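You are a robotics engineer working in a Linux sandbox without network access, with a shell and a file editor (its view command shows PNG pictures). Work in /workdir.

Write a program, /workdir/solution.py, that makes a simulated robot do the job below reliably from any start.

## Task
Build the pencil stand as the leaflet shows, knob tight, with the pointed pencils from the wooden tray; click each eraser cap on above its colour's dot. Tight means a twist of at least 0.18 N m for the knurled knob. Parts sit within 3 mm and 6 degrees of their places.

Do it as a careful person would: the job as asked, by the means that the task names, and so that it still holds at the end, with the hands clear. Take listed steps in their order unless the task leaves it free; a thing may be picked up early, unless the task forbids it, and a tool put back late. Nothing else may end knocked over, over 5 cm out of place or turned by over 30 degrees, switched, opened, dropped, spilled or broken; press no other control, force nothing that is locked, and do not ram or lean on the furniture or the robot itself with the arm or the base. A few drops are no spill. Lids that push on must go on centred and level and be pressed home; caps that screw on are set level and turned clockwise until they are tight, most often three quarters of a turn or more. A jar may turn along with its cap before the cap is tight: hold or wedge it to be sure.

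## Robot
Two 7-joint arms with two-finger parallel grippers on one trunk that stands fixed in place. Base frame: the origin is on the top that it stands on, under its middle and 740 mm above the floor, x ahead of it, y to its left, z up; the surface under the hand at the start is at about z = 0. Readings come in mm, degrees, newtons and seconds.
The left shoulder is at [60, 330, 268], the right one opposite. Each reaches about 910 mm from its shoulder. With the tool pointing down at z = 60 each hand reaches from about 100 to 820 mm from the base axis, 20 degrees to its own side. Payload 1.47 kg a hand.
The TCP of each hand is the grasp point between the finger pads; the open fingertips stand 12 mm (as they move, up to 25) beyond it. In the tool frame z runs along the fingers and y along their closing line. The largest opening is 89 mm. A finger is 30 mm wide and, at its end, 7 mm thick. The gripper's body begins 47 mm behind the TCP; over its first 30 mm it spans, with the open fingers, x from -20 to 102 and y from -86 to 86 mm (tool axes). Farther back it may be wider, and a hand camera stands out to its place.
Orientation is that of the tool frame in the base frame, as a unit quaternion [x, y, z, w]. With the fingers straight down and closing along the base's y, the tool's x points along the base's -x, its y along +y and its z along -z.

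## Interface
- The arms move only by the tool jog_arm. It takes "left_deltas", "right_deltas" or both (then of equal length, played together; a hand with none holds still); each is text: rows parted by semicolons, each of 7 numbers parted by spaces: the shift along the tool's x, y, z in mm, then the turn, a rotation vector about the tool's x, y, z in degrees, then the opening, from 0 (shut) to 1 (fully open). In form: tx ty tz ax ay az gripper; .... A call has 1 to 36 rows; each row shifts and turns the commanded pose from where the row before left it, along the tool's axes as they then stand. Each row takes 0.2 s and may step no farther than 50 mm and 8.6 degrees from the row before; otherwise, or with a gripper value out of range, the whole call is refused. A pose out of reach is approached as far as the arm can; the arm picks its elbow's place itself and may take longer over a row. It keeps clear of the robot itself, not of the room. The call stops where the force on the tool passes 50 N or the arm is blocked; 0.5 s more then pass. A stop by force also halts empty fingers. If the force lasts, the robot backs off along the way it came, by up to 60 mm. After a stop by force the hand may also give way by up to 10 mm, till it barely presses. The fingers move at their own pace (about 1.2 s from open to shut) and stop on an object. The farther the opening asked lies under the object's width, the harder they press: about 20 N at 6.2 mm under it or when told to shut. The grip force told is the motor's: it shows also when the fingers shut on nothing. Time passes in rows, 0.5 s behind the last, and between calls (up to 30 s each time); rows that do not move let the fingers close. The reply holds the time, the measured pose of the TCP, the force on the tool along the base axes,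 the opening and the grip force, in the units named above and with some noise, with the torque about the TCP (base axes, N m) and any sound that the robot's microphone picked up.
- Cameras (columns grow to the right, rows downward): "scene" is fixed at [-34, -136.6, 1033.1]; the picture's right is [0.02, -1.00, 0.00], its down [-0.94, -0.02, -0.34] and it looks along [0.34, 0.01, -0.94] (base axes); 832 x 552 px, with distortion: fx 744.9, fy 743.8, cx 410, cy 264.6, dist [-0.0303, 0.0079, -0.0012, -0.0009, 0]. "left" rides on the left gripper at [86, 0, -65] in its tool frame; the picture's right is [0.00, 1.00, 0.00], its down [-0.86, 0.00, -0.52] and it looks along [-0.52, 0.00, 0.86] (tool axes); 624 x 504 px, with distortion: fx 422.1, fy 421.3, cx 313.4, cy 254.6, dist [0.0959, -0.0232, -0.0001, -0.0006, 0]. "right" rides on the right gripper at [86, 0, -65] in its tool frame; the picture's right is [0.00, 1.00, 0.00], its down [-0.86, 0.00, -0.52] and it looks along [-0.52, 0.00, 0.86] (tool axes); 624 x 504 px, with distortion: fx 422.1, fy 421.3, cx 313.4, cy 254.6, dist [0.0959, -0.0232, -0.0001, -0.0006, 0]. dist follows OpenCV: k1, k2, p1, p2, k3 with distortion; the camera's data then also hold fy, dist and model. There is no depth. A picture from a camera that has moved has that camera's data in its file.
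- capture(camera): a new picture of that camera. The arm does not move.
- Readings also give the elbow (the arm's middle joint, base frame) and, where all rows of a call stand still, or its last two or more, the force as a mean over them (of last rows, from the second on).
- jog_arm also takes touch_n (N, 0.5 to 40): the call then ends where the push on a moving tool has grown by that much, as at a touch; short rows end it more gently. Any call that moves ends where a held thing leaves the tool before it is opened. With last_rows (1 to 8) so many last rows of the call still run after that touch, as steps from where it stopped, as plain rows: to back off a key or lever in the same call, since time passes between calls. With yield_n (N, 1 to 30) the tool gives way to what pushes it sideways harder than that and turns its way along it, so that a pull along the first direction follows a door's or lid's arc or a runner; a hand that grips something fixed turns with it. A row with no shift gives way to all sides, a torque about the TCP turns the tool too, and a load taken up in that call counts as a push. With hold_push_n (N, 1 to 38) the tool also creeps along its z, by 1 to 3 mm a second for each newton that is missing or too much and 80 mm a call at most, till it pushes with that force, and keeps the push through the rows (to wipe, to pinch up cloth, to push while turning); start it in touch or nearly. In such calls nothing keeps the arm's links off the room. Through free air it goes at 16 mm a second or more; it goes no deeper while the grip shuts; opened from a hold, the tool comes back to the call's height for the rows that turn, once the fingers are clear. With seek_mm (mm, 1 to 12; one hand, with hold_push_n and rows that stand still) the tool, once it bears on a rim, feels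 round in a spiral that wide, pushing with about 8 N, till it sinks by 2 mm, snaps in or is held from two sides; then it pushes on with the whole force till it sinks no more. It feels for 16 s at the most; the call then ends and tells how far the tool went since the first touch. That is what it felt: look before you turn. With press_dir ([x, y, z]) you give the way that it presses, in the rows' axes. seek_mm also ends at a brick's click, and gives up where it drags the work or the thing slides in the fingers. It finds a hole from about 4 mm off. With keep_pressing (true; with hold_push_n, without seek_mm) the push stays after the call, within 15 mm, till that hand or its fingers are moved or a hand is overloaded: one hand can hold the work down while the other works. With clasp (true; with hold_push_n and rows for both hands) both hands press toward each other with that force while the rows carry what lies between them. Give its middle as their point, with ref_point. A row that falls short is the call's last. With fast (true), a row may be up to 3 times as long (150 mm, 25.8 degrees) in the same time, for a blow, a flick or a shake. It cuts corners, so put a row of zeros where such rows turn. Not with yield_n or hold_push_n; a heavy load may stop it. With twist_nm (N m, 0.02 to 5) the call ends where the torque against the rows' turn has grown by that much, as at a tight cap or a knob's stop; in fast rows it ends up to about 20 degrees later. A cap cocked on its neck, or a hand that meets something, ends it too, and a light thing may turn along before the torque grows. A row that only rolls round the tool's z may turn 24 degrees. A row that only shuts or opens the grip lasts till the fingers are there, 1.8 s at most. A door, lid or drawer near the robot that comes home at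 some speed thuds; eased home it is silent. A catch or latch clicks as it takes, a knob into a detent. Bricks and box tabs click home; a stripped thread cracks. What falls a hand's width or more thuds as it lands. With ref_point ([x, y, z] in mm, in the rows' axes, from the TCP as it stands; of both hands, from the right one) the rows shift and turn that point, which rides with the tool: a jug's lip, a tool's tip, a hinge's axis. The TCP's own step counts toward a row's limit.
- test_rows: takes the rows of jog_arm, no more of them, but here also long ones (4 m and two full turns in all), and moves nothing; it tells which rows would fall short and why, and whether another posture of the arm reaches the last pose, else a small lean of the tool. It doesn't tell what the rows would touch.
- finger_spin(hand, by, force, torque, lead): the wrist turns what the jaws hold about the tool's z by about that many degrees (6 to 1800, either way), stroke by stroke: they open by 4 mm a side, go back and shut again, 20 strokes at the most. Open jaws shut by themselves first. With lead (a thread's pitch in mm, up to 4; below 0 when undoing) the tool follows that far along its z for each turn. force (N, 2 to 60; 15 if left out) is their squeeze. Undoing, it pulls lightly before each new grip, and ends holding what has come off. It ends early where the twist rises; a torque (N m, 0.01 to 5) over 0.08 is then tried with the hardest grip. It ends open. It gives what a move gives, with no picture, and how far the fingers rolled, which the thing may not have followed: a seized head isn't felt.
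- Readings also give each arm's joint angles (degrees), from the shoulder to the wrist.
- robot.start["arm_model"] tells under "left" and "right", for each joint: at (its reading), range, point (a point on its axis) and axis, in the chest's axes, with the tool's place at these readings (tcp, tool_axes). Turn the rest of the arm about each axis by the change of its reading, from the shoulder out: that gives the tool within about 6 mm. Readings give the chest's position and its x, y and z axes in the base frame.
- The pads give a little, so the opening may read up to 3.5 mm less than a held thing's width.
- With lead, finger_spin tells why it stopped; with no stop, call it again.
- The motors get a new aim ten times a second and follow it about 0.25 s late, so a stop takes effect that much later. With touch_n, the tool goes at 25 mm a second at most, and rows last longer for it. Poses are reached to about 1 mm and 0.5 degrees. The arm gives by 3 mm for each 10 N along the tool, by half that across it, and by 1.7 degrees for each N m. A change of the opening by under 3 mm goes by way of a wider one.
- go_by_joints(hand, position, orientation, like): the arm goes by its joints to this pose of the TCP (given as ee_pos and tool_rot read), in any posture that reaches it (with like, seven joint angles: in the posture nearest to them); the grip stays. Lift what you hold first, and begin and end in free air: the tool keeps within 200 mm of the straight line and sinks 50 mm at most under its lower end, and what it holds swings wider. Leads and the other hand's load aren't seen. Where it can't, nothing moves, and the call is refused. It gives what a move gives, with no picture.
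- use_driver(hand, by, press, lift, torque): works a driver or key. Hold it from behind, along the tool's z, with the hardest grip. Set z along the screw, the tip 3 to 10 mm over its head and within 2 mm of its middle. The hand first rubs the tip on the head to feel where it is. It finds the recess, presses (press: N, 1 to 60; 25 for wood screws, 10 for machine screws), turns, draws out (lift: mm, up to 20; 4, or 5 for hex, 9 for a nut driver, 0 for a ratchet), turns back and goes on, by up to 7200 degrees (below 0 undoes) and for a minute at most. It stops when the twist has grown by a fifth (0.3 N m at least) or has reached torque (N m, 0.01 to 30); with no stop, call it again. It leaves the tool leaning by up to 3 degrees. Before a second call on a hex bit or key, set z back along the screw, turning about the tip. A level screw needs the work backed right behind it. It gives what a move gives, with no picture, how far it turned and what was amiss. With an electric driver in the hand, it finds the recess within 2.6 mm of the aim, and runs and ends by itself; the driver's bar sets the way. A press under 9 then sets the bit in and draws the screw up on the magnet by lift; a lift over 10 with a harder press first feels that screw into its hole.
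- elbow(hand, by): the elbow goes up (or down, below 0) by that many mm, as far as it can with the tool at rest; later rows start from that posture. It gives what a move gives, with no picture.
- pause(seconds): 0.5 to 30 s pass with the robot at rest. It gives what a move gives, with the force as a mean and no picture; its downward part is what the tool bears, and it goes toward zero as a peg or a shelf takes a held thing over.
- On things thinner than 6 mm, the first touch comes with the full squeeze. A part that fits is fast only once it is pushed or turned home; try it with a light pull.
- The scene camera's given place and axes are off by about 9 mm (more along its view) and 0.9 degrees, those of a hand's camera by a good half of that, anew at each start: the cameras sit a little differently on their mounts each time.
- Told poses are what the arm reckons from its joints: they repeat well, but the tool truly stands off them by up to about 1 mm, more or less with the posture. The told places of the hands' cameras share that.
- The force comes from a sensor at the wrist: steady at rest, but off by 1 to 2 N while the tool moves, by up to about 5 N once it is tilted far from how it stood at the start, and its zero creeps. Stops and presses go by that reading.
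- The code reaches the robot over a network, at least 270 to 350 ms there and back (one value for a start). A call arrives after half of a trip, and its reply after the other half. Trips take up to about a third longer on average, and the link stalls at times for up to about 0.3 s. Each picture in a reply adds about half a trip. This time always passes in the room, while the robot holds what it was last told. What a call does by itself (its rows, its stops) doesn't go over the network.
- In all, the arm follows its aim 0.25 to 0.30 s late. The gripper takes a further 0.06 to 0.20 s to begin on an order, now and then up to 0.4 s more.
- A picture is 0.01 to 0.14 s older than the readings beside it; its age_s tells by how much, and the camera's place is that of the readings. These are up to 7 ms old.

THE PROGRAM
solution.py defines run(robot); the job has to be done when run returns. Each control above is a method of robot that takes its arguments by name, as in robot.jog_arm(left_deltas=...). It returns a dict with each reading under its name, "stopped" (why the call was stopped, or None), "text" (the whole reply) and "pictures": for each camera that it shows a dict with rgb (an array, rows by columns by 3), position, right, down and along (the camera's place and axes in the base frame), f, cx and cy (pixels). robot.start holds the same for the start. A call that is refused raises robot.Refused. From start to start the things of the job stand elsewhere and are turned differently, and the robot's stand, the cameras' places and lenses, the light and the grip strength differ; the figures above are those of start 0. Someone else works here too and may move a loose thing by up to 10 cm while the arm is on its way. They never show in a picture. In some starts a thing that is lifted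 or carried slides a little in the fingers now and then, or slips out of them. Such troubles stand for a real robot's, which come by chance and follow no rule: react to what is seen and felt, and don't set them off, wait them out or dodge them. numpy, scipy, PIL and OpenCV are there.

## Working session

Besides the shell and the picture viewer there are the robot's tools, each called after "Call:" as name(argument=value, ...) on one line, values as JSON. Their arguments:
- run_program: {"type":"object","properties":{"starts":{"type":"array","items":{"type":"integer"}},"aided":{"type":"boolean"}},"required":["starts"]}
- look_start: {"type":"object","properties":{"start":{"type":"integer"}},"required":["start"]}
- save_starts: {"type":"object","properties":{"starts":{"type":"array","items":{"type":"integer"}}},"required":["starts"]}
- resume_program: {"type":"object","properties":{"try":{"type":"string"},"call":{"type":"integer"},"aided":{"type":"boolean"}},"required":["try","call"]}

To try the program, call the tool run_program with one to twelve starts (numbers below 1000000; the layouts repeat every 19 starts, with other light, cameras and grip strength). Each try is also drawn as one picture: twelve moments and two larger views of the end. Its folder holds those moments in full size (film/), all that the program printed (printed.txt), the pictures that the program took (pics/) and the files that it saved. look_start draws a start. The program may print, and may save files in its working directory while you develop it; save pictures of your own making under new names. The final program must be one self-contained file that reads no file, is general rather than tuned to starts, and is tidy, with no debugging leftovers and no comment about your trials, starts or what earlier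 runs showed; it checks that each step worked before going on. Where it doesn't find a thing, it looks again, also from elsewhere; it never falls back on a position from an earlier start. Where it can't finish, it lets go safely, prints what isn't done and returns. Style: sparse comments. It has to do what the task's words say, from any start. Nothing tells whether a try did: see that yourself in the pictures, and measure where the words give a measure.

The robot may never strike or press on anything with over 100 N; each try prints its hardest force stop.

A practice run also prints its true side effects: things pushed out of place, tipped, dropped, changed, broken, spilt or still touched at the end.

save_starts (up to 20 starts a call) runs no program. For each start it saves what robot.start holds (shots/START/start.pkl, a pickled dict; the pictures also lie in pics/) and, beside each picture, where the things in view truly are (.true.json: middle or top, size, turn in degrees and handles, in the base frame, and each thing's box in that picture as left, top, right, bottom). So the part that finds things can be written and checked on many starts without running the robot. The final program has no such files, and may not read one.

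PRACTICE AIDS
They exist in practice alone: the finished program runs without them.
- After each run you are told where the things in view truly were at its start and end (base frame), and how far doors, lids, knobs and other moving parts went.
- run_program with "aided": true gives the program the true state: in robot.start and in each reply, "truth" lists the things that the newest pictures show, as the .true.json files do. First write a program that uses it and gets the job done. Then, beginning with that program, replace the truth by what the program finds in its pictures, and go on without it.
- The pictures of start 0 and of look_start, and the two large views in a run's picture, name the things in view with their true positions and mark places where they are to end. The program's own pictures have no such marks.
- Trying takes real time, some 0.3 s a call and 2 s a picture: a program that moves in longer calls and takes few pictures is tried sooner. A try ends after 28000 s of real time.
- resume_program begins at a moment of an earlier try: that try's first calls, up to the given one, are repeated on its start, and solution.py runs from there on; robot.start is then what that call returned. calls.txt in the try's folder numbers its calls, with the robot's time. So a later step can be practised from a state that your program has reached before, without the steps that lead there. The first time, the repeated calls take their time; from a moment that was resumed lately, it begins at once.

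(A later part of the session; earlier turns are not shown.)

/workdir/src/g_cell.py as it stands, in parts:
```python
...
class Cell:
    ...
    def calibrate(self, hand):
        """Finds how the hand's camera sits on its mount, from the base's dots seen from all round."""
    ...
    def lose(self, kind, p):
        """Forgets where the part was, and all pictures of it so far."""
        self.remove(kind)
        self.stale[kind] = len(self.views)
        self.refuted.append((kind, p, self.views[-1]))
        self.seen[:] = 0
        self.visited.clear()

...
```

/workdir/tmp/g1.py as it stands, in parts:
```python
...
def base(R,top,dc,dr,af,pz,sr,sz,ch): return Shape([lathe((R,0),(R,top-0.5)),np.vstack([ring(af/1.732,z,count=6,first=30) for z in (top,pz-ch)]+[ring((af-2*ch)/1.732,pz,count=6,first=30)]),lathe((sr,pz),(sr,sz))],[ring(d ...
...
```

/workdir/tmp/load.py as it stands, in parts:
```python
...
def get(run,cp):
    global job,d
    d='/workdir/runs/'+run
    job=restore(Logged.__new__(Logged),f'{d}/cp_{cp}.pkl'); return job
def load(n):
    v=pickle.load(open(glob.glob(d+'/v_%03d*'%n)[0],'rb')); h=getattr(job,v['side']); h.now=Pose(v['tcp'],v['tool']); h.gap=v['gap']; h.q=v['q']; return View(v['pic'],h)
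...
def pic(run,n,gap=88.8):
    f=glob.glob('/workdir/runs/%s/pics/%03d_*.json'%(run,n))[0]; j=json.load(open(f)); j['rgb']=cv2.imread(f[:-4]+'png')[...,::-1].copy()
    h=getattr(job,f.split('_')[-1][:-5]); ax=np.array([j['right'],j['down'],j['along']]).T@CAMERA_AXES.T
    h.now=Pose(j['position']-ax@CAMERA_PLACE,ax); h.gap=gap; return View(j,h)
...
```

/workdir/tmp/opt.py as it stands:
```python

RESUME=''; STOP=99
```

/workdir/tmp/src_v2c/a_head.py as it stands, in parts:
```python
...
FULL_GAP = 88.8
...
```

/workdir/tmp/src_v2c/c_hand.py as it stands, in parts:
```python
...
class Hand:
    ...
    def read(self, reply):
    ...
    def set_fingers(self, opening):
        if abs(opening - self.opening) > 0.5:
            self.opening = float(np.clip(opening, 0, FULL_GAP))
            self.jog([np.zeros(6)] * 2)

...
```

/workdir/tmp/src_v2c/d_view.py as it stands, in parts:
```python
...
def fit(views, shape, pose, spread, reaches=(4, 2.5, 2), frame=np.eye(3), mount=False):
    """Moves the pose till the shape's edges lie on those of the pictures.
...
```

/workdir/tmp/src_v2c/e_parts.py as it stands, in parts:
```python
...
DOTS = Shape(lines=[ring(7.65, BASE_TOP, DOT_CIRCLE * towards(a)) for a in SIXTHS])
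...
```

```bash
cd /workdir && cat dev/rec.py tmp/load.py build.sh; grep -n "" runs/057_start19064/calls.txt | sed -n '270,345p' | cut -c1-170
```

```text
import pickle, traceback, time, os
COUNT=[0]; TAG=['']; LOG=open('log.txt','w'); CALLS=[0]; LAST={}
np.set_printoptions(precision=2,suppress=True,linewidth=200,legacy='1.25')
def log(*a): print(*a,file=LOG,flush=True)
def _caller():
    return [f.name for f in traceback.extract_stack()[:-2] if f.filename.endswith('solution.py') and f.name not in ('run','_look','call','jog','reach','_run') and f.name[0]!='<']
def _look(h):
    h.read(h.robot.pause(seconds=0.5))
    r=h.robot.capture(camera=h.side)
    COUNT[0]+=1
    tag=TAG[0] or (_caller() or ['x'])[-1]
    held=getattr(h,'held',None)
    pickle.dump(dict(pic=r['pictures'][h.side],side=h.side,tcp=h.now.p,tool=h.now.axes,gap=h.gap,q=h.q,mount=h.mount,truth=r.get('truth'),call=CALLS[0],new=1,held=held and (held.p,held.axes)),open('v_%03d_%s.pkl'%(COUNT[0],tag),'wb'))
    log('   view',COUNT[0],tag,'call',CALLS[0]); LAST['truth']=r.get('truth')
    v=View(r['pictures'][h.side],h); v.number=COUNT[0]
    return v
Hand.look=_look
class Done(BaseException): pass
class Logged:
    def __init__(s,r,replay=None,upto=10**9):
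        s._r=r; s.tape=None; s.upto=upto; s.out=open('rec.pkl','wb')
        s.Refused=r.Refused if r else type('Refused',(Exception,),{})
        if replay: s.tape=open(replay+'/rec.pkl','rb'); s.start=pickle.load(s.tape)
        else: s.start=r.start
        pickle.dump(s.start,s.out)
    def __getattr__(s,name):
        def call(**k):
            side=k.get('hand') or k.get('camera') or ('left' if 'left_deltas' in k else 'right' if 'right_deltas' in k else LAST.get('side','left')); LAST['side']=side
            short={a:(np.round(v,1).tolist() if isinstance(v,list) else v if not a.endswith('deltas') else '%dx[%s]'%(v.count(';')+1,' '.join('%g'%round(float(x),2) for x in v.split(';')[0].split()))) for a,v in k.items() if a not in('hand','orientation')}
            if s.tape and CALLS[0]<s.upto:
                try: n,r=pickle.load(s.tape)
                except EOFError: raise Done()
                if n!=name: log('REPLAY MISMATCH',CALLS[0],n,name); print('REPLAY MISMATCH',CALLS[0],n,name); raise Done()
            elif s._r is None: raise Done()
            else:
                try: r=getattr(s._r,name)(**k)
                except s.Refused as e: r=str(e)
            pickle.dump((name,r),s.out); s.out.flush()
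            if isinstance(r,str): log('REFUSED',name,side,short,r); raise s.Refused(r)
            CALLS[0]+=1
            if name not in ('capture','test_rows','pause'):
                extra=(r.get('stopped') or '').replace('the force on the tool changed by as much as was asked','TOUCH').split('; the commanded pose')[0]
                for l in r['text'].split('\n'):
                    if not l.startswith(('time_s','left_','right_','chest','stopped')) and 'joints allow' not in l: extra+=' | '+l
                log(CALLS[0],'%.0fs'%r['time_s'],'/'.join(_caller()[-2:]),side[0],*([short['position'],np.round(short.get('like',[])).astype(int).tolist()] if name=='go_by_joints' else [(name if name!='jog_arm' else '')+str(short).replace("'",'').replace('left_deltas: ','').replace('right_deltas: ','')]),'->',np.round(r[side+'_ee_pos'],1).tolist(),'F',r[side+'_wrist_force'],'Tz',r[side+'_wrist_torque'][2],'gap',r[side+'_finger_gap'],extra)
            return r
        return call
def note(*a): log('  #',*[round(float(v),2) if isinstance(v,(float,np.floating)) else v for v in a])
class _P(pickle.Pickler):
    def persistent_id(s,o):
        if isinstance(o,Logged): return ('robot',)
        if isinstance(o,Kind): return ('kind',o.name)
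        if isinstance(o,type) and globals().get(o.__name__) is o: return ('class',o.__name__)
def checkpoint(job,name):
    job.calls=CALLS[0]
    with open('cp_%s.pkl'%name,'wb') as f: _P(f).dump(job)
    log('CHECKPOINT',name,CALLS[0])
def restore(robot,path):
    class U(pickle.Unpickler):
        def persistent_load(s,i):
            return robot if i[0]=='robot' else globals()[i[1]] if i[0]=='class' else [k for k in PARTS+[PENCIL] if k.name==i[1]][0]
    job=U(open(path,'rb')).load()
    for h in job.hands: h.__dict__.setdefault('trail',[])
    if not hasattr(job,'traces'): job.traces={k:p.p for k,p in job.places.items()}; job.spots=grid(np.arange(0, 771, 35), np.arange(-805, 850, 35), 13).T; job.seen=np.zeros(len(job.spots)); job.room.put_box('wall', Pose((job.base.p[0] + 668, 0, 0)), vec(200, 2000, 2000))
    CALLS[0]=getattr(job,'calls',280); return job
def truth(tag,kind,pose,hand=None):
    word={'knob':'knob','sign':'sign','pencil':'pointed'}.get(kind.name,'cap' if kind in CAPS else kind.name)
    c=[t for t in LAST.get('truth') or [] if word in t['name']]
    if c:
        m=kind.middle(pose); t=min(c,key=lambda t:np.linalg.norm(t['centre']-m)); d=t['centre']-m
        log('   TRUE',tag,kind.name,t['centre'],'yaw',t['yaw'],'tilt',t['tilt'],'err',np.round(d,1),*(['tool',np.round(d@hand.now.axes,1),'SLIP' if np.linalg.norm(d)>2 else ''] if hand else []))
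import sys,glob
exec(open('/workdir/solution.py').read().replace("LOG=open('log.txt','w')","LOG=sys.stdout"))
def log(*a): print(*a)
def get(run,cp):
    global job,d
    d='/workdir/runs/'+run
    job=restore(Logged.__new__(Logged),f'{d}/cp_{cp}.pkl'); return job
def load(n):
    v=pickle.load(open(glob.glob(d+'/v_%03d*'%n)[0],'rb')); h=getattr(job,v['side']); h.now=Pose(v['tcp'],v['tool']); h.gap=v['gap']; h.q=v['q']; return View(v['pic'],h)
import json,os
def pic(run,n,gap=88.8):
    f=glob.glob('/workdir/runs/%s/pics/%03d_*.json'%(run,n))[0]; j=json.load(open(f)); j['rgb']=cv2.imread(f[:-4]+'png')[...,::-1].copy()
    h=getattr(job,f.split('_')[-1][:-5]); ax=np.array([j['right'],j['down'],j['along']]).T@CAMERA_AXES.T
    h.now=Pose(j['position']-ax@CAMERA_PLACE,ax); h.gap=gap; return View(j,h)
def recal(run,ns):
    vs=[pic(run,n) for n in ns]; h=vs[0].hand; h.mount=np.zeros(7); b=job.base
    for r in ((25,15,8),(6,4,2.5,2)): b,s=fit(vs,DOTS,b,(10,10,0,0,0,3),reaches=r,mount=True)
    print('recal',h.side,np.round(h.mount,1),np.round(b.p,1),s)
#!/bin/bash
cd /workdir; cat src/[a-z]_*.py "$@" > solution.py; python3 -m py_compile solution.py
270:270 523.7 s pause
271:271 524.0 s capture
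272:272 526.8 s jog_arm
273:273 528.9 s go_by_joints
274:274 530.2 s pause
275:275 530.5 s capture
276:276 532.8 s jog_arm
277:277 535.0 s go_by_joints
278:278 536.3 s pause
279:279 536.6 s capture
280:280 538.1 s jog_arm
281:281 541.0 s jog_arm
282:282 542.6 s jog_arm
283:283 544.1 s jog_arm
284:284 545.4 s pause
285:285 545.7 s capture
286:286 548.1 s go_by_joints
287:287 550.0 s jog_arm
288:288 551.2 s jog_arm
289:289 552.5 s pause
290:290 552.8 s capture
291:291 555.2 s go_by_joints
292:292 556.5 s pause
293:293 556.8 s capture
294:294 559.8 s go_by_joints
295:295 561.1 s pause
296:296 561.4 s capture
297:297 565.1 s go_by_joints
298:298 567.1 s jog_arm
299:299 568.4 s pause
300:300 568.7 s capture
301:301 572.1 s go_by_joints
302:302 573.4 s pause
303:303 573.7 s capture
304:304 578.1 s go_by_joints
305:305 579.6 s pause
306:306 579.9 s capture
307:307 584.2 s go_by_joints
308:308 585.5 s pause
309:309 585.8 s capture
310:310 595.4 s jog_arm
311:311 597.9 s go_by_joints
312:312 600.5 s go_by_joints
313:313 601.8 s pause
314:314 602.0 s capture
315:315 604.7 s jog_arm
316:316 606.8 s jog_arm
317:317 608.4 s jog_arm
318:318 609.9 s jog_arm
319:319 611.1 s pause
320:320 611.5 s capture
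321:321 613.8 s go_by_joints
322:322 615.5 s go_by_joints
323:323 620.8 s jog_arm
324:324 622.6 s jog_arm
325:325 624.1 s jog_arm
326:326 626.3 s go_by_joints
327:327 628.3 s go_by_joints
328:328 631.1 s go_by_joints
329:329 634.0 s jog_arm
330:330 636.8 s go_by_joints
331:331 639.5 s go_by_joints
332:332 642.2 s go_by_joints
333:333 643.5 s pause
334:334 643.8 s capture
335:335 654.5 s jog_arm
336:336 656.1 s go_by_joints
337:337 657.4 s pause
338:338 657.7 s capture
339:339 660.1 s jog_arm
340:340 662.1 s jog_arm
341:341 664.0 s jog_arm
342:342 665.6 s jog_arm
343:343 667.1 s jog_arm
344:344 669.0 s jog_arm
345:345 670.2 s go_by_joints
```

```bash
cd /workdir && cat tmp/pl.py tmp/pics.py; grep -c capture runs/057_start19064/calls.txt; awk '/capture/{n++; if($1>=260 && $1<=345) print n, $0}' runs/057_start19064/calls.txt; tail -30 runs/057_start19064/printed.txt
```

```text
import sys,glob,os,json,numpy as np
d='/workdir/runs/'+sys.argv[1]; caps=[l.split() for l in open(d+'/calls.txt') if 'capture' in l]
fs=sorted(glob.glob(d+'/pics/*.json'),key=lambda f:int(os.path.basename(f).split('_')[0]))
out=[]
for f in fs:
    n=int(os.path.basename(f).split('_')[0])
    if int(sys.argv[2])<=n<int(sys.argv[3]) and n:
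        j=json.load(open(f)); p=np.array(j['position']); a=np.array(j['along']); t=p+a*(13-p[2])/min(a[2],-.05)
        out.append(f"{n}{os.path.basename(f).split('_')[1][0]}:({t[0]:.0f},{t[1]:.0f})z{p[2]:.0f}")
print(' '.join(out))
import sys,glob,cv2,os,json,numpy as np
d='/workdir/runs/'+sys.argv[1]; fs=sorted(glob.glob(d+'/pics/*.png'),key=lambda f:int(os.path.basename(f).split('_')[0]))
cols=int(sys.argv[2]); sel=[]
for a in sys.argv[3:]:
    r=[int(x) for x in a.split(':')]; sel+=list(range(*r)) if len(r)>1 else r
w=1872//cols; h=w*504//624; ims=[]
for n in sel:
    for f in fs:
        if int(os.path.basename(f).split('_')[0])==n:
            a=cv2.resize((255*(cv2.imread(f)/255.)**0.8).astype(np.uint8),(w,h),interpolation=cv2.INTER_AREA); cv2.putText(a,os.path.basename(f)[:-4],(3,14),0,0.5,(0,255,255),1); ims.append(a)
while len(ims)%cols: ims.append(ims[0]*0)
cv2.imwrite('/workdir/tmp/a.png',np.vstack([np.hstack(ims[k:k+cols]) for k in range(0,len(ims),cols)]))
168
46 260 509.0 s capture
47 264 513.9 s capture
48 271 524.0 s capture
49 275 530.5 s capture
50 279 536.6 s capture
51 285 545.7 s capture
52 290 552.8 s capture
53 293 556.8 s capture
54 296 561.4 s capture
55 300 568.7 s capture
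56 303 573.7 s capture
57 306 579.9 s capture
58 309 585.8 s capture
59 314 602.0 s capture
60 320 611.5 s capture
61 334 643.8 s capture
62 338 657.7 s capture
Trouble: the knob wasn't found within reach.
Trouble: the knob couldn't be gripped.
Not done: knob, finding the holes, sign, pencil 1, pencil 2, pencil 3, pencil 4, pencil 5, pencil 6, red cap, orange cap, green cap, blue cap, purple cap, pink cap.
```

```bash
cd /workdir && python3 tmp/pics.py 057_start19064 4 51:63
```

```text
(no output)
```

View /workdir/tmp/a.png

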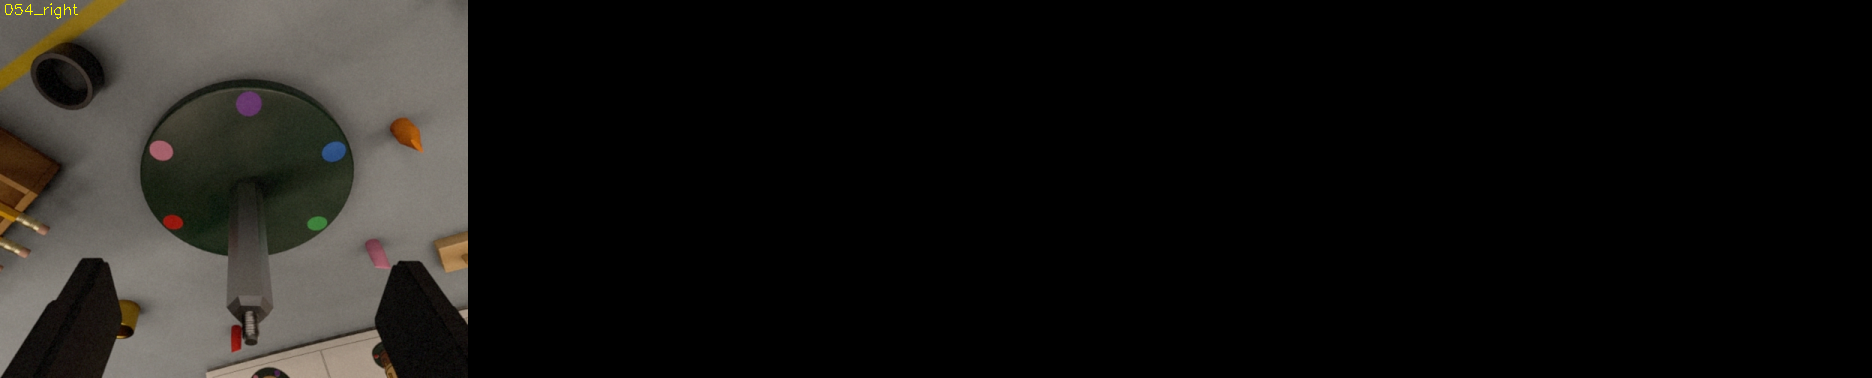

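```bash
cd /workdir && python3 tmp/pics.py 057_start19064 4 284:340
```

```text
(no output)
```

View /workdir/tmp/a.png

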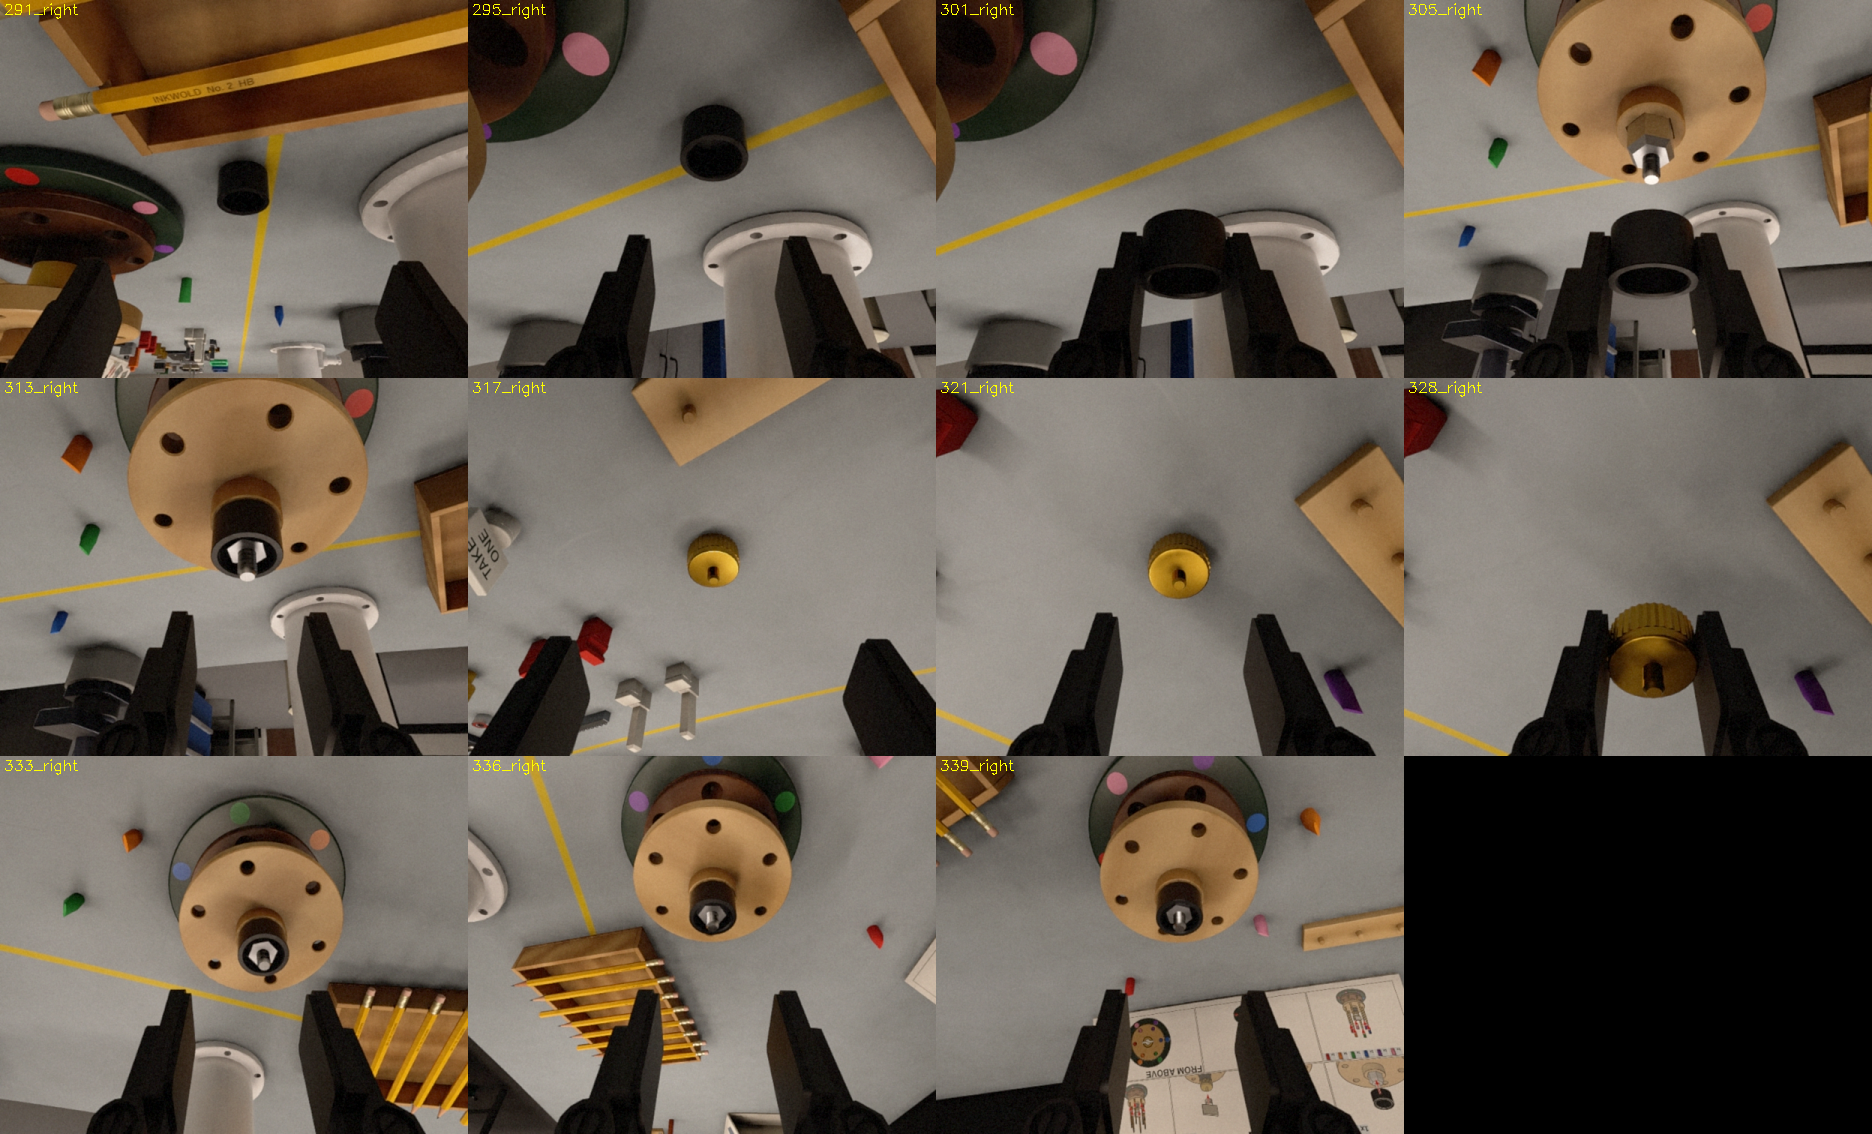

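```bash
cd /workdir && cat > dev/hack.py <<'EOF'

_restore=restore
def restore(robot,path):
    job=_restore(robot,path)
    for h in job.hands:
        h.read(robot.start); h.aim=h.now; h.opening=h.gap; h.parked=False; h.mount=np.zeros(7); h.setbacks=[]; h.holding=None
    job.views=[]; job.stale={}; job.refuted=[]; job.taken=[]
    for h in (job.right,job.left,job.right)[:2]:
        h.set_fingers(FULL_GAP); job.calibrate(h)
    k=HACK_KIND()
    job.lose(k,job.places[k].p if k in job.places else job.base.p); job.traces[k]=np.array(HACK_TRACE,float)
    return job
EOF
printf "\nRESUME='/workdir/runs/056_start19045/cp_5.pkl'; STOP=8\nHACK_KIND=lambda:KNOB; HACK_TRACE=(300,50,0)\n" > tmp/opt.py; ./build.sh dev/rec.py tmp/opt.py dev/hack.py dev/full.py; grep -n "calibrated" runs/056_start19045/log.txt; head -c 600 runs/057_start19064/printed.txt
```

```text
33:  # calibrated right [ -2.94   1.   -10.44   0.27   0.2   -0.21  -0.03] [ 319.08 -295.41    0.  ] 89.67 0.88
50:  # calibrated left [-2.96 -3.87 -3.72  0.09  0.18 -0.03  0.11] [ 319.91 -295.3     0.  ] 90.28 0.85
Trouble: the knob wasn't found within reach.
Trouble: the knob couldn't be gripped.
Not done: knob, finding the holes, sign, pencil 1, pencil 2, pencil 3, pencil 4, pencil 5, pencil 6, red cap, orange cap, green cap, blue cap, purple cap, pink cap.
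```

Call:
resume_program(try="057_start19064", call=290)

```text
start 19064: the program ran to its end; ended at 2082 s after 617 calls; force stops 0; side effects: none; picture: runs/058_start19064/film.png
truly, at the start (base frame, mm): socket disc middle [123.0, -194.0, 14.0], turned 87.0 degrees; brass spacer middle [408.0, -491.0, 13.0], turned -102.0 degrees; guide disc middle [286.0, 0.0, 13.0], turned 6.0 degrees; top collar middle [202.0, -344.0, 10.0], turned 104.0 degrees; pointed pencil middle [177.0, -449.0, 35.0], turned -166.0 degrees; pointed pencil middle [187.0, -479.0, 35.0], turned 14.0 degrees; pointed pencil middle [202.0, -542.0, 35.0], turned -166.0 degrees; pointed pencil middle [208.0, -573.0, 35.0], turned -166.0 degrees; pointed pencil middle [226.0, -635.0, 34.0], turned 14.0 degrees; pointed pencil middle [229.0, -667.0, 35.0], turned -166.0 degrees; knurled knob middle [396.0, 52.0, 13.0], turned 33.0 degrees; small sign middle [473.0, 146.0, 20.0], turned 148.0 degrees; eraser cap middle [504.0, -408.0, 13.0], turned -84.0 degrees; eraser cap middle [332.0, -186.0, 13.0], turned -162.0 degrees; eraser cap middle [261.0, -144.0, 13.0], turned 177.0 degrees; eraser cap middle [143.0, -25.0, 13.0], turned 94.0 degrees
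truly, at the end (base frame, mm): socket disc middle [320.0, -295.0, 28.0], turned -150.0 degrees; guide disc middle [320.0, -295.0, 81.0], turned -30.0 degrees; top collar middle [320.0, -295.0, 104.0], turned 119.0 degrees; pointed pencil middle [177.0, -449.0, 35.0], turned -166.0 degrees; pointed pencil middle [187.0, -479.0, 35.0], turned 14.0 degrees; pointed pencil middle [202.0, -542.0, 35.0], turned -166.0 degrees; pointed pencil middle [208.0, -573.0, 35.0], turned -166.0 degrees; pointed pencil middle [226.0, -635.0, 34.0], turned 14.0 degrees; pointed pencil middle [229.0, -667.0, 35.0], turned -166.0 degrees; knurled knob middle [320.0, -295.0, 126.0], turned -75.0 degrees; small sign middle [473.0, 146.0, 20.0], turned 148.0 degrees; eraser cap middle [504.0, -408.0, 13.0], turned -84.0 degrees; eraser cap middle [332.0, -186.0, 13.0], turned -162.0 degrees; eraser cap middle [261.0, -144.0, 13.0], turned 177.0 degrees; eraser cap middle [143.0, -25.0, 13.0], turned 94.0 degrees; eraser cap middle [406.0, -85.0, 13.0], turned -60.0 degrees
Trouble: the knob wasn't found within reach.
Trouble: the guide disc's holes aren't seen.
Trouble: the guide disc's holes aren't seen.
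undone ['finding the holes']
```

```bash
cd /workdir && grep -vE "^[0-9]+ [0-9]+s|view" runs/058_start19064/log.txt | cut -c1-190 | head -190
```

```text
STEP 5 knob real 45 cpu 3
  # spot knob 0 0.0 None
  # spot knob 6 0.71 (array([434.87, -31.18,  11.92]), 144.50000000000003)
  # sight knob 1 0.68 (array([430.13, -42.08,  22.09]), 144.50000000000003)
  # refined knob [426.05 -36.2   11.98] -52.34 144.5 0.87
  # plan ('right', 'Clearing', 0.5)
  # sight knob 2 0.59 (array([428.38, -41.25,  22.09]), 144.50000000000003)
  # refined knob [425.41 -35.69  11.12] -57.49 144.5 0.26
  # refined knob [423.44 -34.21   9.24] -56.96 144.5 0.59
  # plan ('right', 'Clearing', 0.8)
  # sight knob 2 0.5 (array([428.02, -40.38,  22.09]), 144.50000000000003)
  # refined knob [423.06 -33.97   8.66] -56.87 144.5 0.59
  # gripped 30.7 31.2 [ 0.07 -0.05 -0.09]
  # in hand [-0.84  2.38 -0.98] shift 2.63 support 0.2 30.7
  # PUT DOWN [320.    4.7  15.6] 90.0
  # sight knob 1 0.66 (array([320.75,  18.53,  15.6 ]), 89.99999999999999)
  # refined knob [313.95   6.67  14.33] -114.57 90.0 0.79
  # plan ('left', 'Clearing', 11.5)
  # sight knob 2 0.53 (array([313.7 ,   6.68,  15.6 ]), 89.99999999999999)
  # refined knob [319.13  16.44  16.25] 65.26 90.0 0.52
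  # plan ('right', 'Clearing', 13.1)
  # sight knob 2 0.44 (array([326.32,  19.11,  15.6 ]), 89.99999999999999)
  # refined knob [320.33   7.67  14.99] -119.72 90.0 0.38
  # plan ('left', 'Clearing', 15.7)
  # sight knob 2 0.51 (array([322.18,  21.28,  15.6 ]), 89.99999999999999)
  # refined knob [319.68   7.84  14.72] -116.96 90.0 0.19
  # refined knob [316.1   10.27  15.49] -117.3 90.0 0.65
  # spot knob 2 0.14 (array([464.39,  15.23,  12.5 ]), 0.0)
  # spot knob 5 0.51 (array([317.26,  12.37,  11.92]), 144.50000000000003)
  # spot knob 11 0.53 (array([317.58,  11.75,  11.92]), 144.50000000000003)
  # spot knob 6 0.52 (array([316.4 ,  10.13,  15.6 ]), 89.99999999999999)
  # spot knob 17 0.52 (array([315.09,  10.2 ,  15.6 ]), 89.99999999999999)
  # sight knob 1 0.69 (array([320.67,  18.45,  15.6 ]), 89.99999999999999)
  # refined knob [314.44   7.33  14.84] -114.72 90.0 0.79
  # plan ('left', 'Clearing', 11.5)
  # sight knob 2 0.48 (array([313.56,   6.71,  15.6 ]), 89.99999999999999)
  # refined knob [319.11  16.56  16.54] 66.15 90.0 0.52
  # plan ('right', 'Clearing', 13.1)
  # sight knob 2 0.47 (array([326.88,  19.21,  15.6 ]), 89.99999999999999)
  # refined knob [320.42   7.35  14.85] -120.24 90.0 0.34
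  # plan ('left', 'Clearing', 15.8)
  # sight knob 2 0.48 (array([314.53,   7.04,  15.6 ]), 89.99999999999999)
  # refined knob [319.52  16.59  16.27] 63.91 90.0 0.43
  # spot knob 2 0.16 (array([472.63,  15.07,  12.5 ]), 0.0)
  # spot knob 7 0.39 (array([317.4 ,  12.02,  11.92]), 144.50000000000003)
  # spot knob 15 0.41 (array([318.02,  11.19,  11.92]), 144.50000000000003)
  # spot knob 9 0.39 (array([316.13,  15.2 ,  11.92]), 144.50000000000003)
  # spot knob 25 0.4 (array([315.19,   9.84,  15.6 ]), 89.99999999999999)
  # spot knob 5 0.13 (array([ 325.1 , -307.51,   26.02]), 144.50000000000003)
  # spot knob 7 0.2 (array([316.22,  11.09,  11.92]), 144.50000000000003)
  # spot knob 10 0.16 (array([ 470.16, -169.53,   21.92]), 144.50000000000003)
  # spot knob 7 0.1 (array([ 291.22, -261.65,   26.02]), 144.50000000000003)
  # spot knob 8 0.19 (array([ 253.55, -271.29,   29.7 ]), 89.99999999999999)
  # spot knob 4 0.34 (array([316.2 ,  16.67,  11.92]), 144.50000000000003)
  # spot knob 58 0.4 (array([316.61,  17.07,  11.92]), 144.50000000000003)
  # spot knob 4 0.16 (array([ 216.76, -686.48,   15.6 ]), 89.99999999999999)
  # spot knob 1 0.13 (array([ 468.85, -104.01,   25.6 ]), 89.99999999999999)
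  # spot knob 5 0.14 (array([317.93,  12.14,  12.5 ]), 0.0)
  # spot knob 1 0.28 (array([384.03, 311.01,  12.5 ]), 0.0)
  # spot knob 0 0.0 None
  # spot knob 2 0.06 (array([ 175.8 , -362.52,   15.6 ]), 89.99999999999999)
  # spot knob 0 0.0 None
  # spot knob 2 0.08 (array([ 179.1 , -325.22,   15.6 ]), 89.99999999999999)
  # spot knob 3 0.17 (array([ 291.96, -259.22,   29.7 ]), 89.99999999999999)
  # spot knob 1 0.32 (array([381.86, 311.12,  12.5 ]), 0.0)
  # spot knob 10 0.18 (array([458.4 , -91.33,  25.6 ]), 89.99999999999999)
  # spot knob 71 0.4 (array([316.61,  17.07,  11.92]), 144.50000000000003)
  # sight knob 1 0.66 (array([319.24,  15.86,  22.09]), 144.5)
  # refined knob [315.53  10.28  12.06] 51.54 144.5 0.72
  # plan ('left', 'Clearing', -2.2)
  # sight knob 2 0.61 (array([320.48,  18.96,  15.6 ]), 89.99999999999999)
  # refined knob [314.3    7.56  14.85] -116.81 90.0 0.54
  # plan ('left', 'Clearing', 11.6)
  # sight knob 2 0.53 (array([313.9,   6.8,  15.6]), 89.99999999999999)
  # refined knob [320.18  18.8   15.6 ] 61.83 90.0 0.48
  # plan ('right', 'Clearing', 12.9)
  # sight knob 2 0.43 (array([326.82,  19.55,  15.6 ]), 89.99999999999999)
  # refined knob [320.3    7.42  14.91] -121.39 90.0 0.27
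  # spot knob 4 0.14 (array([ 155.59, -363.53,   15.6 ]), 89.99999999999999)
  # spot knob 10 0.37 (array([321.4 ,   8.25,  15.6 ]), 89.99999999999999)
  # spot knob 7 0.35 (array([322.29,  13.01,  11.92]), 144.50000000000003)
  # spot knob 9 0.39 (array([390.99, 311.67,  11.92]), 144.50000000000003)
  # spot knob 21 0.39 (array([390.99, 311.67,  11.92]), 144.50000000000003)
  # spot knob 4 0.11 (array([ 264.05, -284.07,   26.02]), 144.50000000000003)
  # spot knob 7 0.29 (array([325.98,   9.  ,  11.92]), 144.50000000000003)
  # spot knob 3 0.25 (array([315.07,   1.56,  11.92]), 144.50000000000003)
  # spot knob 5 0.08 (array([ 316.69, -318.36,   29.7 ]), 89.99999999999999)
  # spot knob 3 0.07 (array([ 182.06, -178.97,   15.6 ]), 89.99999999999999)
  # spot knob 6 0.17 (array([ 381.18, -320.12,   29.7 ]), 89.99999999999999)
  # spot knob 41 0.39 (array([390.99, 311.67,  11.92]), 144.50000000000003)
  # spot knob 1 0.04 (array([ 169.86, -876.95,   15.6 ]), 89.99999999999999)
  # spot knob 2 0.39 (array([393.5 , 313.03,  11.92]), 144.50000000000003)
  # spot knob 0 0.0 None
  # spot knob 3 0.31 (array([324.24,   8.64,  11.92]), 144.50000000000003)
  # spot knob 1 0.16 (array([ 468.27, -108.29,   25.6 ]), 89.99999999999999)
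  # spot knob 1 0.26 (array([383.78, 311.55,  11.92]), 144.50000000000003)
  # spot knob 11 0.28 (array([320.54,   6.47,  11.92]), 144.50000000000003)
  # spot knob 8 0.23 (array([316.6 ,   4.45,  11.92]), 144.50000000000003)
  # spot knob 2 0.05 (array([ 185.49, -842.51,   15.6 ]), 89.99999999999999)
  # spot knob 2 0.18 (array([ 300.14, -662.15,   15.6 ]), 89.99999999999999)
  # spot knob 2 0.05 (array([186.25, 131.77,  15.6 ]), 89.99999999999999)
  # spot knob 3 0.09 (array([ 313.21, -310.06,   26.02]), 144.50000000000003)
  # spot knob 69 0.27 (array([324.17,   8.64,  11.92]), 144.50000000000003)
  # spot knob 2 0.23 (array([320.65,   7.59,  11.92]), 144.50000000000003)
  # spot knob 0 0.0 None
  # spot knob 1 0.11 (array([379.85, 309.81,  12.5 ]), 0.0)
  # spot knob 2 0.21 (array([317.56,  14.33,  11.92]), 144.5)
  # spot knob 0 0.0 None
  # spot knob 2 0.05 (array([ 179.94, -842.58,   15.6 ]), 89.99999999999999)
  # spot knob 8 0.21 (array([ 364.21, -352.7 ,   26.02]), 144.50000000000003)
  # spot knob 0 0.0 None
  # spot knob 4 0.08 (array([ 292.84, -313.46,   26.6 ]), 0.0)
  # spot knob 4 0.32 (array([376.2 , 307.49,  12.5 ]), 0.0)
  # spot knob 3 0.03 (array([ 171.58, -859.62,   15.6 ]), 89.99999999999999)
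  # spot knob 1 0.12 (array([377.96, 309.03,  12.5 ]), 0.0)
  # spot knob 7 0.2 (array([316.46,   1.78,  11.92]), 144.50000000000003)
  # spot knob 5 0.21 (array([315.76,   6.61,  11.92]), 144.50000000000003)
  # spot knob 2 0.35 (array([376.93, 311.51,  12.5 ]), 0.0)
  # spot knob 2 0.33 (array([375.91, 311.78,  12.5 ]), 0.0)
  # spot knob 88 0.33 (array([376.73, 311.76,  12.5 ]), 0.0)
  # sight knob 1 0.39 (array([374.32, 304.49,  15.6 ]), 89.99999999999999)
  # sight knob 1 0.39 (array([378.89, 311.43,   0.  ]), 0.0)
  # spot knob 1 0.0 None
  # spot knob 6 0.36 (array([315.51,  16.22,  11.92]), 144.50000000000003)
  # spot knob 9 0.36 (array([319.88,  13.57,  11.92]), 144.50000000000003)
  # spot knob 12 0.35 (array([314.66,  13.39,  11.92]), 144.50000000000003)
  # spot knob 20 0.35 (array([315.51,  10.12,  15.6 ]), 89.99999999999999)
  # spot knob 5 0.15 (array([ 189.16, -186.76,   15.6 ]), 89.99999999999999)
  # spot knob 6 0.29 (array([316.3 ,  11.21,  11.92]), 144.50000000000003)
  # spot knob 4 0.23 (array([315.68,   1.49,  11.92]), 144.5)
  # spot knob 5 0.09 (array([ 183.45, -298.8 ,   15.6 ]), 89.99999999999999)
  # spot knob 2 0.04 (array([ 170.86, -873.99,   15.6 ]), 89.99999999999999)
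  # spot knob 5 0.35 (array([314.79,  10.69,  15.6 ]), 89.99999999999999)
  # spot knob 43 0.35 (array([314.79,  10.69,  15.6 ]), 89.99999999999999)
  # spot knob 4 0.22 (array([ 274.77, -672.78,   15.6 ]), 89.99999999999999)
  # spot knob 1 0.14 (array([ 469.96, -122.38,   25.6 ]), 89.99999999999999)
  # spot knob 5 0.24 (array([ 469.63, -157.19,   21.92]), 144.50000000000003)
  # spot knob 7 0.19 (array([ 105.83, -446.04,   15.6 ]), 89.99999999999999)
  # spot knob 0 0.0 None
  # spot knob 1 0.06 (array([ 176.67, -359.86,   15.6 ]), 89.99999999999999)
  # spot knob 2 0.22 (array([323.63,  15.12,  11.92]), 144.50000000000003)
  # spot knob 0 0.0 None
  # spot knob 1 0.16 (array([384.33, 316.16,  11.92]), 144.50000000000003)
  # spot knob 3 0.21 (array([ 141.34, -603.8 ,   11.92]), 144.50000000000003)
  # spot knob 57 0.33 (array([315.82,  14.05,  11.92]), 144.50000000000003)
  # spot knob 2 0.16 (array([ 389.54, -333.53,   15.6 ]), 89.99999999999999)
  # spot knob 4 0.25 (array([387.35, 317.04,  11.92]), 144.50000000000003)
  # spot knob 8 0.21 (array([ 467.31, -170.51,   21.92]), 144.50000000000003)
  # spot knob 4 0.21 (array([460.85, -71.84,  25.6 ]), 89.99999999999999)
  # spot knob 0 0.0 None
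  # spot knob 2 0.2 (array([317.64,   3.91,  11.92]), 144.50000000000003)
  # spot knob 3 0.28 (array([312.93,   6.72,  15.6 ]), 89.99999999999999)
  # spot knob 0 0.0 None
  # spot knob 7 0.19 (array([ 163.89, -698.12,   11.92]), 144.50000000000003)
  # spot knob 7 0.21 (array([ 472.54, -171.19,   21.92]), 144.50000000000003)
  # spot knob 6 0.28 (array([313.97,   7.38,  15.6 ]), 89.99999999999999)
  # spot knob 3 0.12 (array([ 149.13, -701.3 ,   15.6 ]), 89.99999999999999)
  # spot knob 4 0.12 (array([ 280.98, -264.59,   15.6 ]), 89.99999999999999)
  # spot knob 2 0.12 (array([378.99, 305.62,  11.92]), 144.50000000000003)
  # spot knob 0 0.0 None
  # spot knob 0 0.0 None
  # spot knob 85 0.3 (array([ 471.59, -155.09,   25.6 ]), 89.99999999999999)
Traceback (most recent call last):
  File "solution.py", line 2035, in logged
    try: step(*a)
         ~~~~^^^^
  File "solution.py", line 1806, in screw_knob
    self.mount(KNOB, Seat(self, 114 * UP, np.arange(0, 360, 15), 10, ["post"], square=True), insert)
    ~~~~~~~~~~^^^^^^^^^^^^^^^^^^^^^^^^^^^^^^^^^^^^^^^^^^^^^^^^^^^^^^^^^^^^^^^^^^^^^^^^^^^^^^^^^^^^^^
  File "solution.py", line 1670, in mount
    plan = self.take(kind, seat)
  File "solution.py", line 1606, in take
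    plan, pose = self.approach(kind, seat)
                 ~~~~~~~~~~~~~^^^^^^^^^^^^
  File "solution.py", line 1544, in approach
    pose = self.locate(kind)
  File "solution.py", line 1322, in locate
    raise Trouble(f"the {kind.name} wasn't found within reach")
<run_path>.Trouble: the knob wasn't found within reach
  # spot knob 85 0.61 (array([314.05,   6.77,  15.6 ]), 89.99999999999999)
  # sight knob 1 0.66 (array([320.55,  18.8 ,  15.6 ]), 89.99999999999999)
  # refined knob [314.61   7.31  14.79] -113.27 90.0 0.77
  # plan ('left', 'Clearing', 11.4)
  # sight knob 2 0.51 (array([321.96,  21.65,  15.6 ]), 89.99999999999999)
  # refined knob [315.21   8.51  16.19] -114.98 90.0 0.47
  # gripped 32.0 31.2 [-0.52  0.09  0.22]
  # in hand [0.69 0.46 0.39] shift 0.96 support 0.59 32.0
  # PUT DOWN [345.    4.7  12.5] 0.0
  # sight knob 1 0.8 (array([342.52,   6.06,   0.  ]), 0.0)
  # refined knob [342.65   5.19  11.84] 0.0 0.0 0.76
```

```bash
cd /workdir && python3 tmp/pl.py 057_start19064 0 140; python3 tmp/pl.py 057_start19054 0 140
```

```text
5l:(344,100)z445 9l:(271,-182)z424 17r:(315,-515)z423 22r:(294,-9)z423 27r:(480,-463)z444 31r:(501,-9)z452 36r:(320,-298)z212 41r:(321,-298)z260 46r:(325,-297)z164 50r:(322,-296)z284 54r:(318,-295)z196 66l:(321,-294)z216 70l:(318,-295)z264 75l:(318,-296)z169 78l:(318,-296)z289 82l:(320,-295)z200 91r:(205,-553)z393 96r:(124,-194)z202 101r:(92,-286)z105 113r:(186,-154)z423 116r:(127,-192)z202 121r:(95,-283)z104 127r:(96,-282)z104 132r:(26,-372)z197
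5l:(343,99)z443 9l:(270,-182)z422 17r:(315,-515)z422 22r:(166,-6)z444 26r:(483,-23)z444 30r:(500,-10)z452 35r:(319,-210)z204 40r:(324,-206)z253 45r:(333,-198)z157 49r:(323,-199)z277 52r:(316,-202)z187 63l:(320,-194)z214 67l:(320,-195)z262 72l:(319,-194)z207 75l:(318,-194)z287 79l:(319,-195)z198 88r:(295,-474)z392 93r:(307,-41)z202 99r:(241,-109)z105 106r:(241,-109)z104 111r:(109,-405)z197 120r:(123,-393)z185 125r:(414,-51)z155 129r:(412,-54)z162 136r:(412,-55)z161
```

```bash
cd /workdir && cat > tmp/t1.py <<'EOF'
exec(open('/workdir/tmp/load.py').read())
get('056_start19045',5)
def recal2(run,ns):
    vs=[pic(run,n) for n in ns]; h=vs[0].hand; h.mount=np.zeros(7); b=job.base
    for r in ((25,15,8),(6,4,2.5,2)): b,s=fit(vs,DOTS,b,(10,10,0,0,0,3),reaches=r,mount=True)
    print(h.side,np.round(h.mount,3).tolist(),np.round(b.p,2).tolist(),b.yaw,s)
recal2('057_start19064',[36,41,46,50,54]); recal2('057_start19064',[66,70,75,78,82])
get('050_start19035',14)
recal2('057_start19054',[35,40,45,49,52]); recal2('057_start19054',[63,67,72,75,79])
EOF
OMP_NUM_THREADS=1 python3 tmp/t1.py; sed -n 1,140p src/d_view.py
```

```text
# ---------------------------------------------------------------- seeing

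# The ranges of hue, saturation and brightness, the last relative to the table's.
TONES = {"red": (-9, 10, 0.62, 2, 0.3, 9), "orange": (11, 36, 0.74, 2, 0.35, 9), "green": (100, 165, 0.42, 2, 0.12, 9),
         "blue": (196, 240, 0.36, 2, 0.2, 9), "purple": (255, 305, 0.3, 2, 0.15, 9), "pink": (-42, 3, 0.24, 0.76, 0.45, 9),
         "brass": (22, 58, 0.55, 2, 0.06, 9), "yellow": (33, 54, 0.68, 2, 0.45, 9), "black": (0, 360, -1, 0.52, -1, 0.5),
         "beech": (25, 38, 0.35, 0.72, 0.55, 9), "walnut": (11, 28, 0.22, 0.82, 0.12, 1.1),
         "white": (20, 44, 0.075, 0.25, 0.45, 9)}
MOUNT_SPREAD = vec(6, 6, 8, 1, 1, 1, 0.6)
COLOURS = ("red", "orange", "green", "blue", "purple", "pink")


class View:
    """A picture with its camera model; the hand's mount correction applies."""

    def __init__(self, picture, hand):
        self.hand, self.rgb, self.gap = hand, picture["rgb"], hand.gap
        self.told_axes = np.array([picture["right"], picture["down"], picture["along"]], float).T
        self.tool = Pose(hand.now.p, self.told_axes @ CAMERA_AXES.T)
        self.told_place = self.tool(CAMERA_PLACE)
        self.matrix = np.array([[picture["f"], 0, picture["cx"]],
                                [0, picture.get("fy", picture["f"]), picture["cy"]], [0, 0, 1]])
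        self.dist = np.array(picture.get("dist", np.zeros(5)), float)
        self.size = np.array(self.rgb.shape[1::-1])

    def camera(self):
        mount = self.hand.mount
        return self.told_place + self.told_axes @ mount[:3] + UP * mount[6], self.told_axes @ turned(mount[3:6])

    def project(self, points):
        place, axes = self.camera()
        local = (points - place) @ axes
        x, y = np.moveaxis(np.clip(local[..., :2] / np.maximum(local[..., 2:], 1), -1.5, 1.5), -1, 0)
        k1, k2, p1, p2, k3 = self.dist
        r = x * x + y * y
        scale = 1 + r * (k1 + r * (k2 + r * k3))
        flat = [x * scale + 2 * p1 * x * y + p2 * (r + 2 * x * x), y * scale + p1 * (r + 2 * y * y) + 2 * p2 * x * y]
        return np.stack(flat, -1) * self.matrix.diagonal()[:2] + self.matrix[:2, 2]

    def on_level(self, pixels, z):
        place, axes = self.camera()
        flat = cv2.undistortPoints(np.array(pixels, float).reshape(-1, 1, 2), self.matrix, self.dist)[:, 0]
        rays = np.c_[flat, np.ones(len(flat))] @ axes.T
        return place + rays * ((z - place[2]) / np.minimum(rays[:, 2:], -1e-3))

    def scale(self, point):
        """Pixels for each mm at the point."""
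        place, axes = self.camera()
        return self.matrix[0, 0] / max((point - place) @ axes[:, 2], 1)

    def shows(self, points, border=4):
        """Which points are in the picture and not behind a finger."""
        pixels = self.project(points)
        shown = ((pixels > border) & (pixels < self.size - 1 - border)).all(-1)
        eye, ends = self.tool.inverse()(self.camera()[0]), self.tool.inverse()(points)
        end, half = fingertip(self.gap), self.gap / 2
        for side in (-1, 1):
            shown &= ~crosses_box(eye, ends, vec(0, side * (half + 3.5), end - 20), vec(16.5, 5, 21.5))
            shown &= ~crosses_box(eye, ends, vec(0, side * (half + 9), end - 45), vec(17, 8, 35))
        return shown

    @lru_cache(6)
    def smooth(self):
        return cv2.GaussianBlur(self.rgb.astype(np.float32), (0, 0), 0.9)

    @lru_cache(6)
    def hsv(self):
        """Hue, saturation and brightness, with the table as neutral grey of brightness 1."""
        pixels = cv2.blur(self.smooth(), (5, 5))[::3, ::3].reshape(-1, 3)
        pixels = pixels[(pixels.min(1) > 45) & (pixels.max(1) < 215)]
        casts = np.log(pixels[:, [0, 2]] / pixels[:, 1:2])
        counts, edges, _ = np.histogram2d(*casts.T, bins=44, range=[[-0.22, 0.22]] * 2)
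        peak = edges[list(np.unravel_index(cv2.GaussianBlur(counts, (0, 0), 1.2).argmax(), counts.shape))]
        grey = pixels[np.linalg.norm(casts - peak - 0.005, axis=1) < 0.035]
        table = np.median(grey, 0) if len(grey) > 300 else vec(110, 106, 100)
        return cv2.split(cv2.cvtColor((self.smooth() / table).astype(np.float32), cv2.COLOR_RGB2HSV))

    @lru_cache(40)
    def mask(self, tone):
        """Where the tone shows, with the glare on brass and lacquer and the shade on white."""
        hue, saturation, value = self.hsv()
        first, last, pale, vivid, dark, bright = TONES[tone]
        mask = ((hue - first) % 360 <= last - first) & (saturation > pale) & (saturation < vivid) & (value > dark) & (value < bright)
        if tone == "brass":
            mask |= (np.abs(hue - 55) < 20) & (saturation > 0.1) & (self.smooth()[..., 0] > 235)
        if tone == "white":
            mask |= (np.abs(hue - 42) < 16) & (np.abs(saturation - 0.19) < 0.07) & (value > 0.15) & (value < 0.5)
        if tone == "yellow":
            mask |= (np.abs(hue - 44.5) < 9.5) & (saturation > 0.5) & (value > 1.3)
        return mask

    def level(self, z, step):
        """A grid of places at height z, and the pixel that shows each."""
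        corners = self.on_level(vec(0, 0, 1, 0, 1, 1, 0, 1).reshape(4, 2) * self.size, z)[:, :2]
        eye = self.camera()[0][:2]
        low, high = np.maximum(corners.min(0), eye - 480), np.minimum(corners.max(0), eye + 480)
        ranges = [np.arange(a, max(a, b) + step, step, dtype=np.float32) for a, b in zip(low, high)]
        places = np.stack(np.meshgrid(*ranges, np.float32(z)), -1)[:, :, 0]
        pixels = [np.where(self.shows(rows)[..., None], self.project(rows), -9) for rows in np.array_split(places, 32)]
        return places, np.concatenate(pixels, dtype=np.float32)

    def from_above(self, tone, pixels):
        return cv2.remap(self.mask(tone).astype(np.float32), pixels, None, cv2.INTER_LINEAR)

    def blobs(self, mask, z, least, most):
        """Where the patches of the mask lie at height z whose area in square mm is in the range."""
        _, _, stats, centres = cv2.connectedComponentsWithStats(mask.astype(np.uint8))
        large = np.flatnonzero(stats[1:, 4] >= 12) + 1
        if not len(large):
            return []
        return [p for p, area in zip(self.on_level(centres[large], z), stats[large, 4])
                if least < area / self.scale(p) ** 2 < most]

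    @lru_cache(6)
    def grain(self):
        """The direction of the edge at each pixel, as a complex number of twice its angle; near 0 where none is."""
        slope = cv2.Sobel(self.smooth(), -1, 1, 0) / 8 + 1j * cv2.Sobel(self.smooth(), -1, 0, 1) / 8
        return ((slope ** 2).sum(2) / ((np.abs(slope) ** 2).sum(2) + 25)).astype(np.complex64)

    def at(self, layer, pixels):
        columns, rows = np.moveaxis(np.clip(np.round(pixels).astype(int), 0, self.size - 1), -1, 0)
        return layer[rows, columns]

    def edges(self, pixels, normals, reach):
        """How far along each normal the best edge lies, and how strong it is."""
        steps = np.arange(-reach - 1, reach + 1.01, 0.25)
        grid = (pixels[:, None] + normals[:, None] * steps[:, None]).astype(np.float32)
        profile = cv2.remap(self.smooth(), grid[..., 0], grid[..., 1], cv2.INTER_LINEAR, borderMode=cv2.BORDER_REPLICATE)
        slope = np.linalg.norm(profile[:, 8:] - profile[:, :-8], axis=2)
        steps = steps[4:-4]
        peaks = np.zeros(slope.shape, bool)
        peaks[:, 1:-1] = (slope[:, 1:-1] >= slope[:, :-2]) & (slope[:, 1:-1] > slope[:, 2:])
        best = (np.minimum(slope, 45) * peaks * np.exp(-0.5 * (steps / reach) ** 2)).argmax(1)
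        strength = (slope * peaks)[np.arange(len(best)), best]
        weights = np.maximum(slope - 0.75 * strength[:, None], 0) * (np.abs(steps - steps[best, None]) < 1.3)
        return (weights @ steps) / (weights.sum(1) + 1e-9), strength

Traceback (most recent call last):
  File "/workdir/tmp/t1.py", line 2, in <module>
    get('056_start19045',5)
    ~~~^^^^^^^^^^^^^^^^^^^^
  File "<string>", line 7, in get
  File "<string>", line 2024, in restore
  File "<string>", line 278, in read
TypeError: 'function' object is not subscriptable
```

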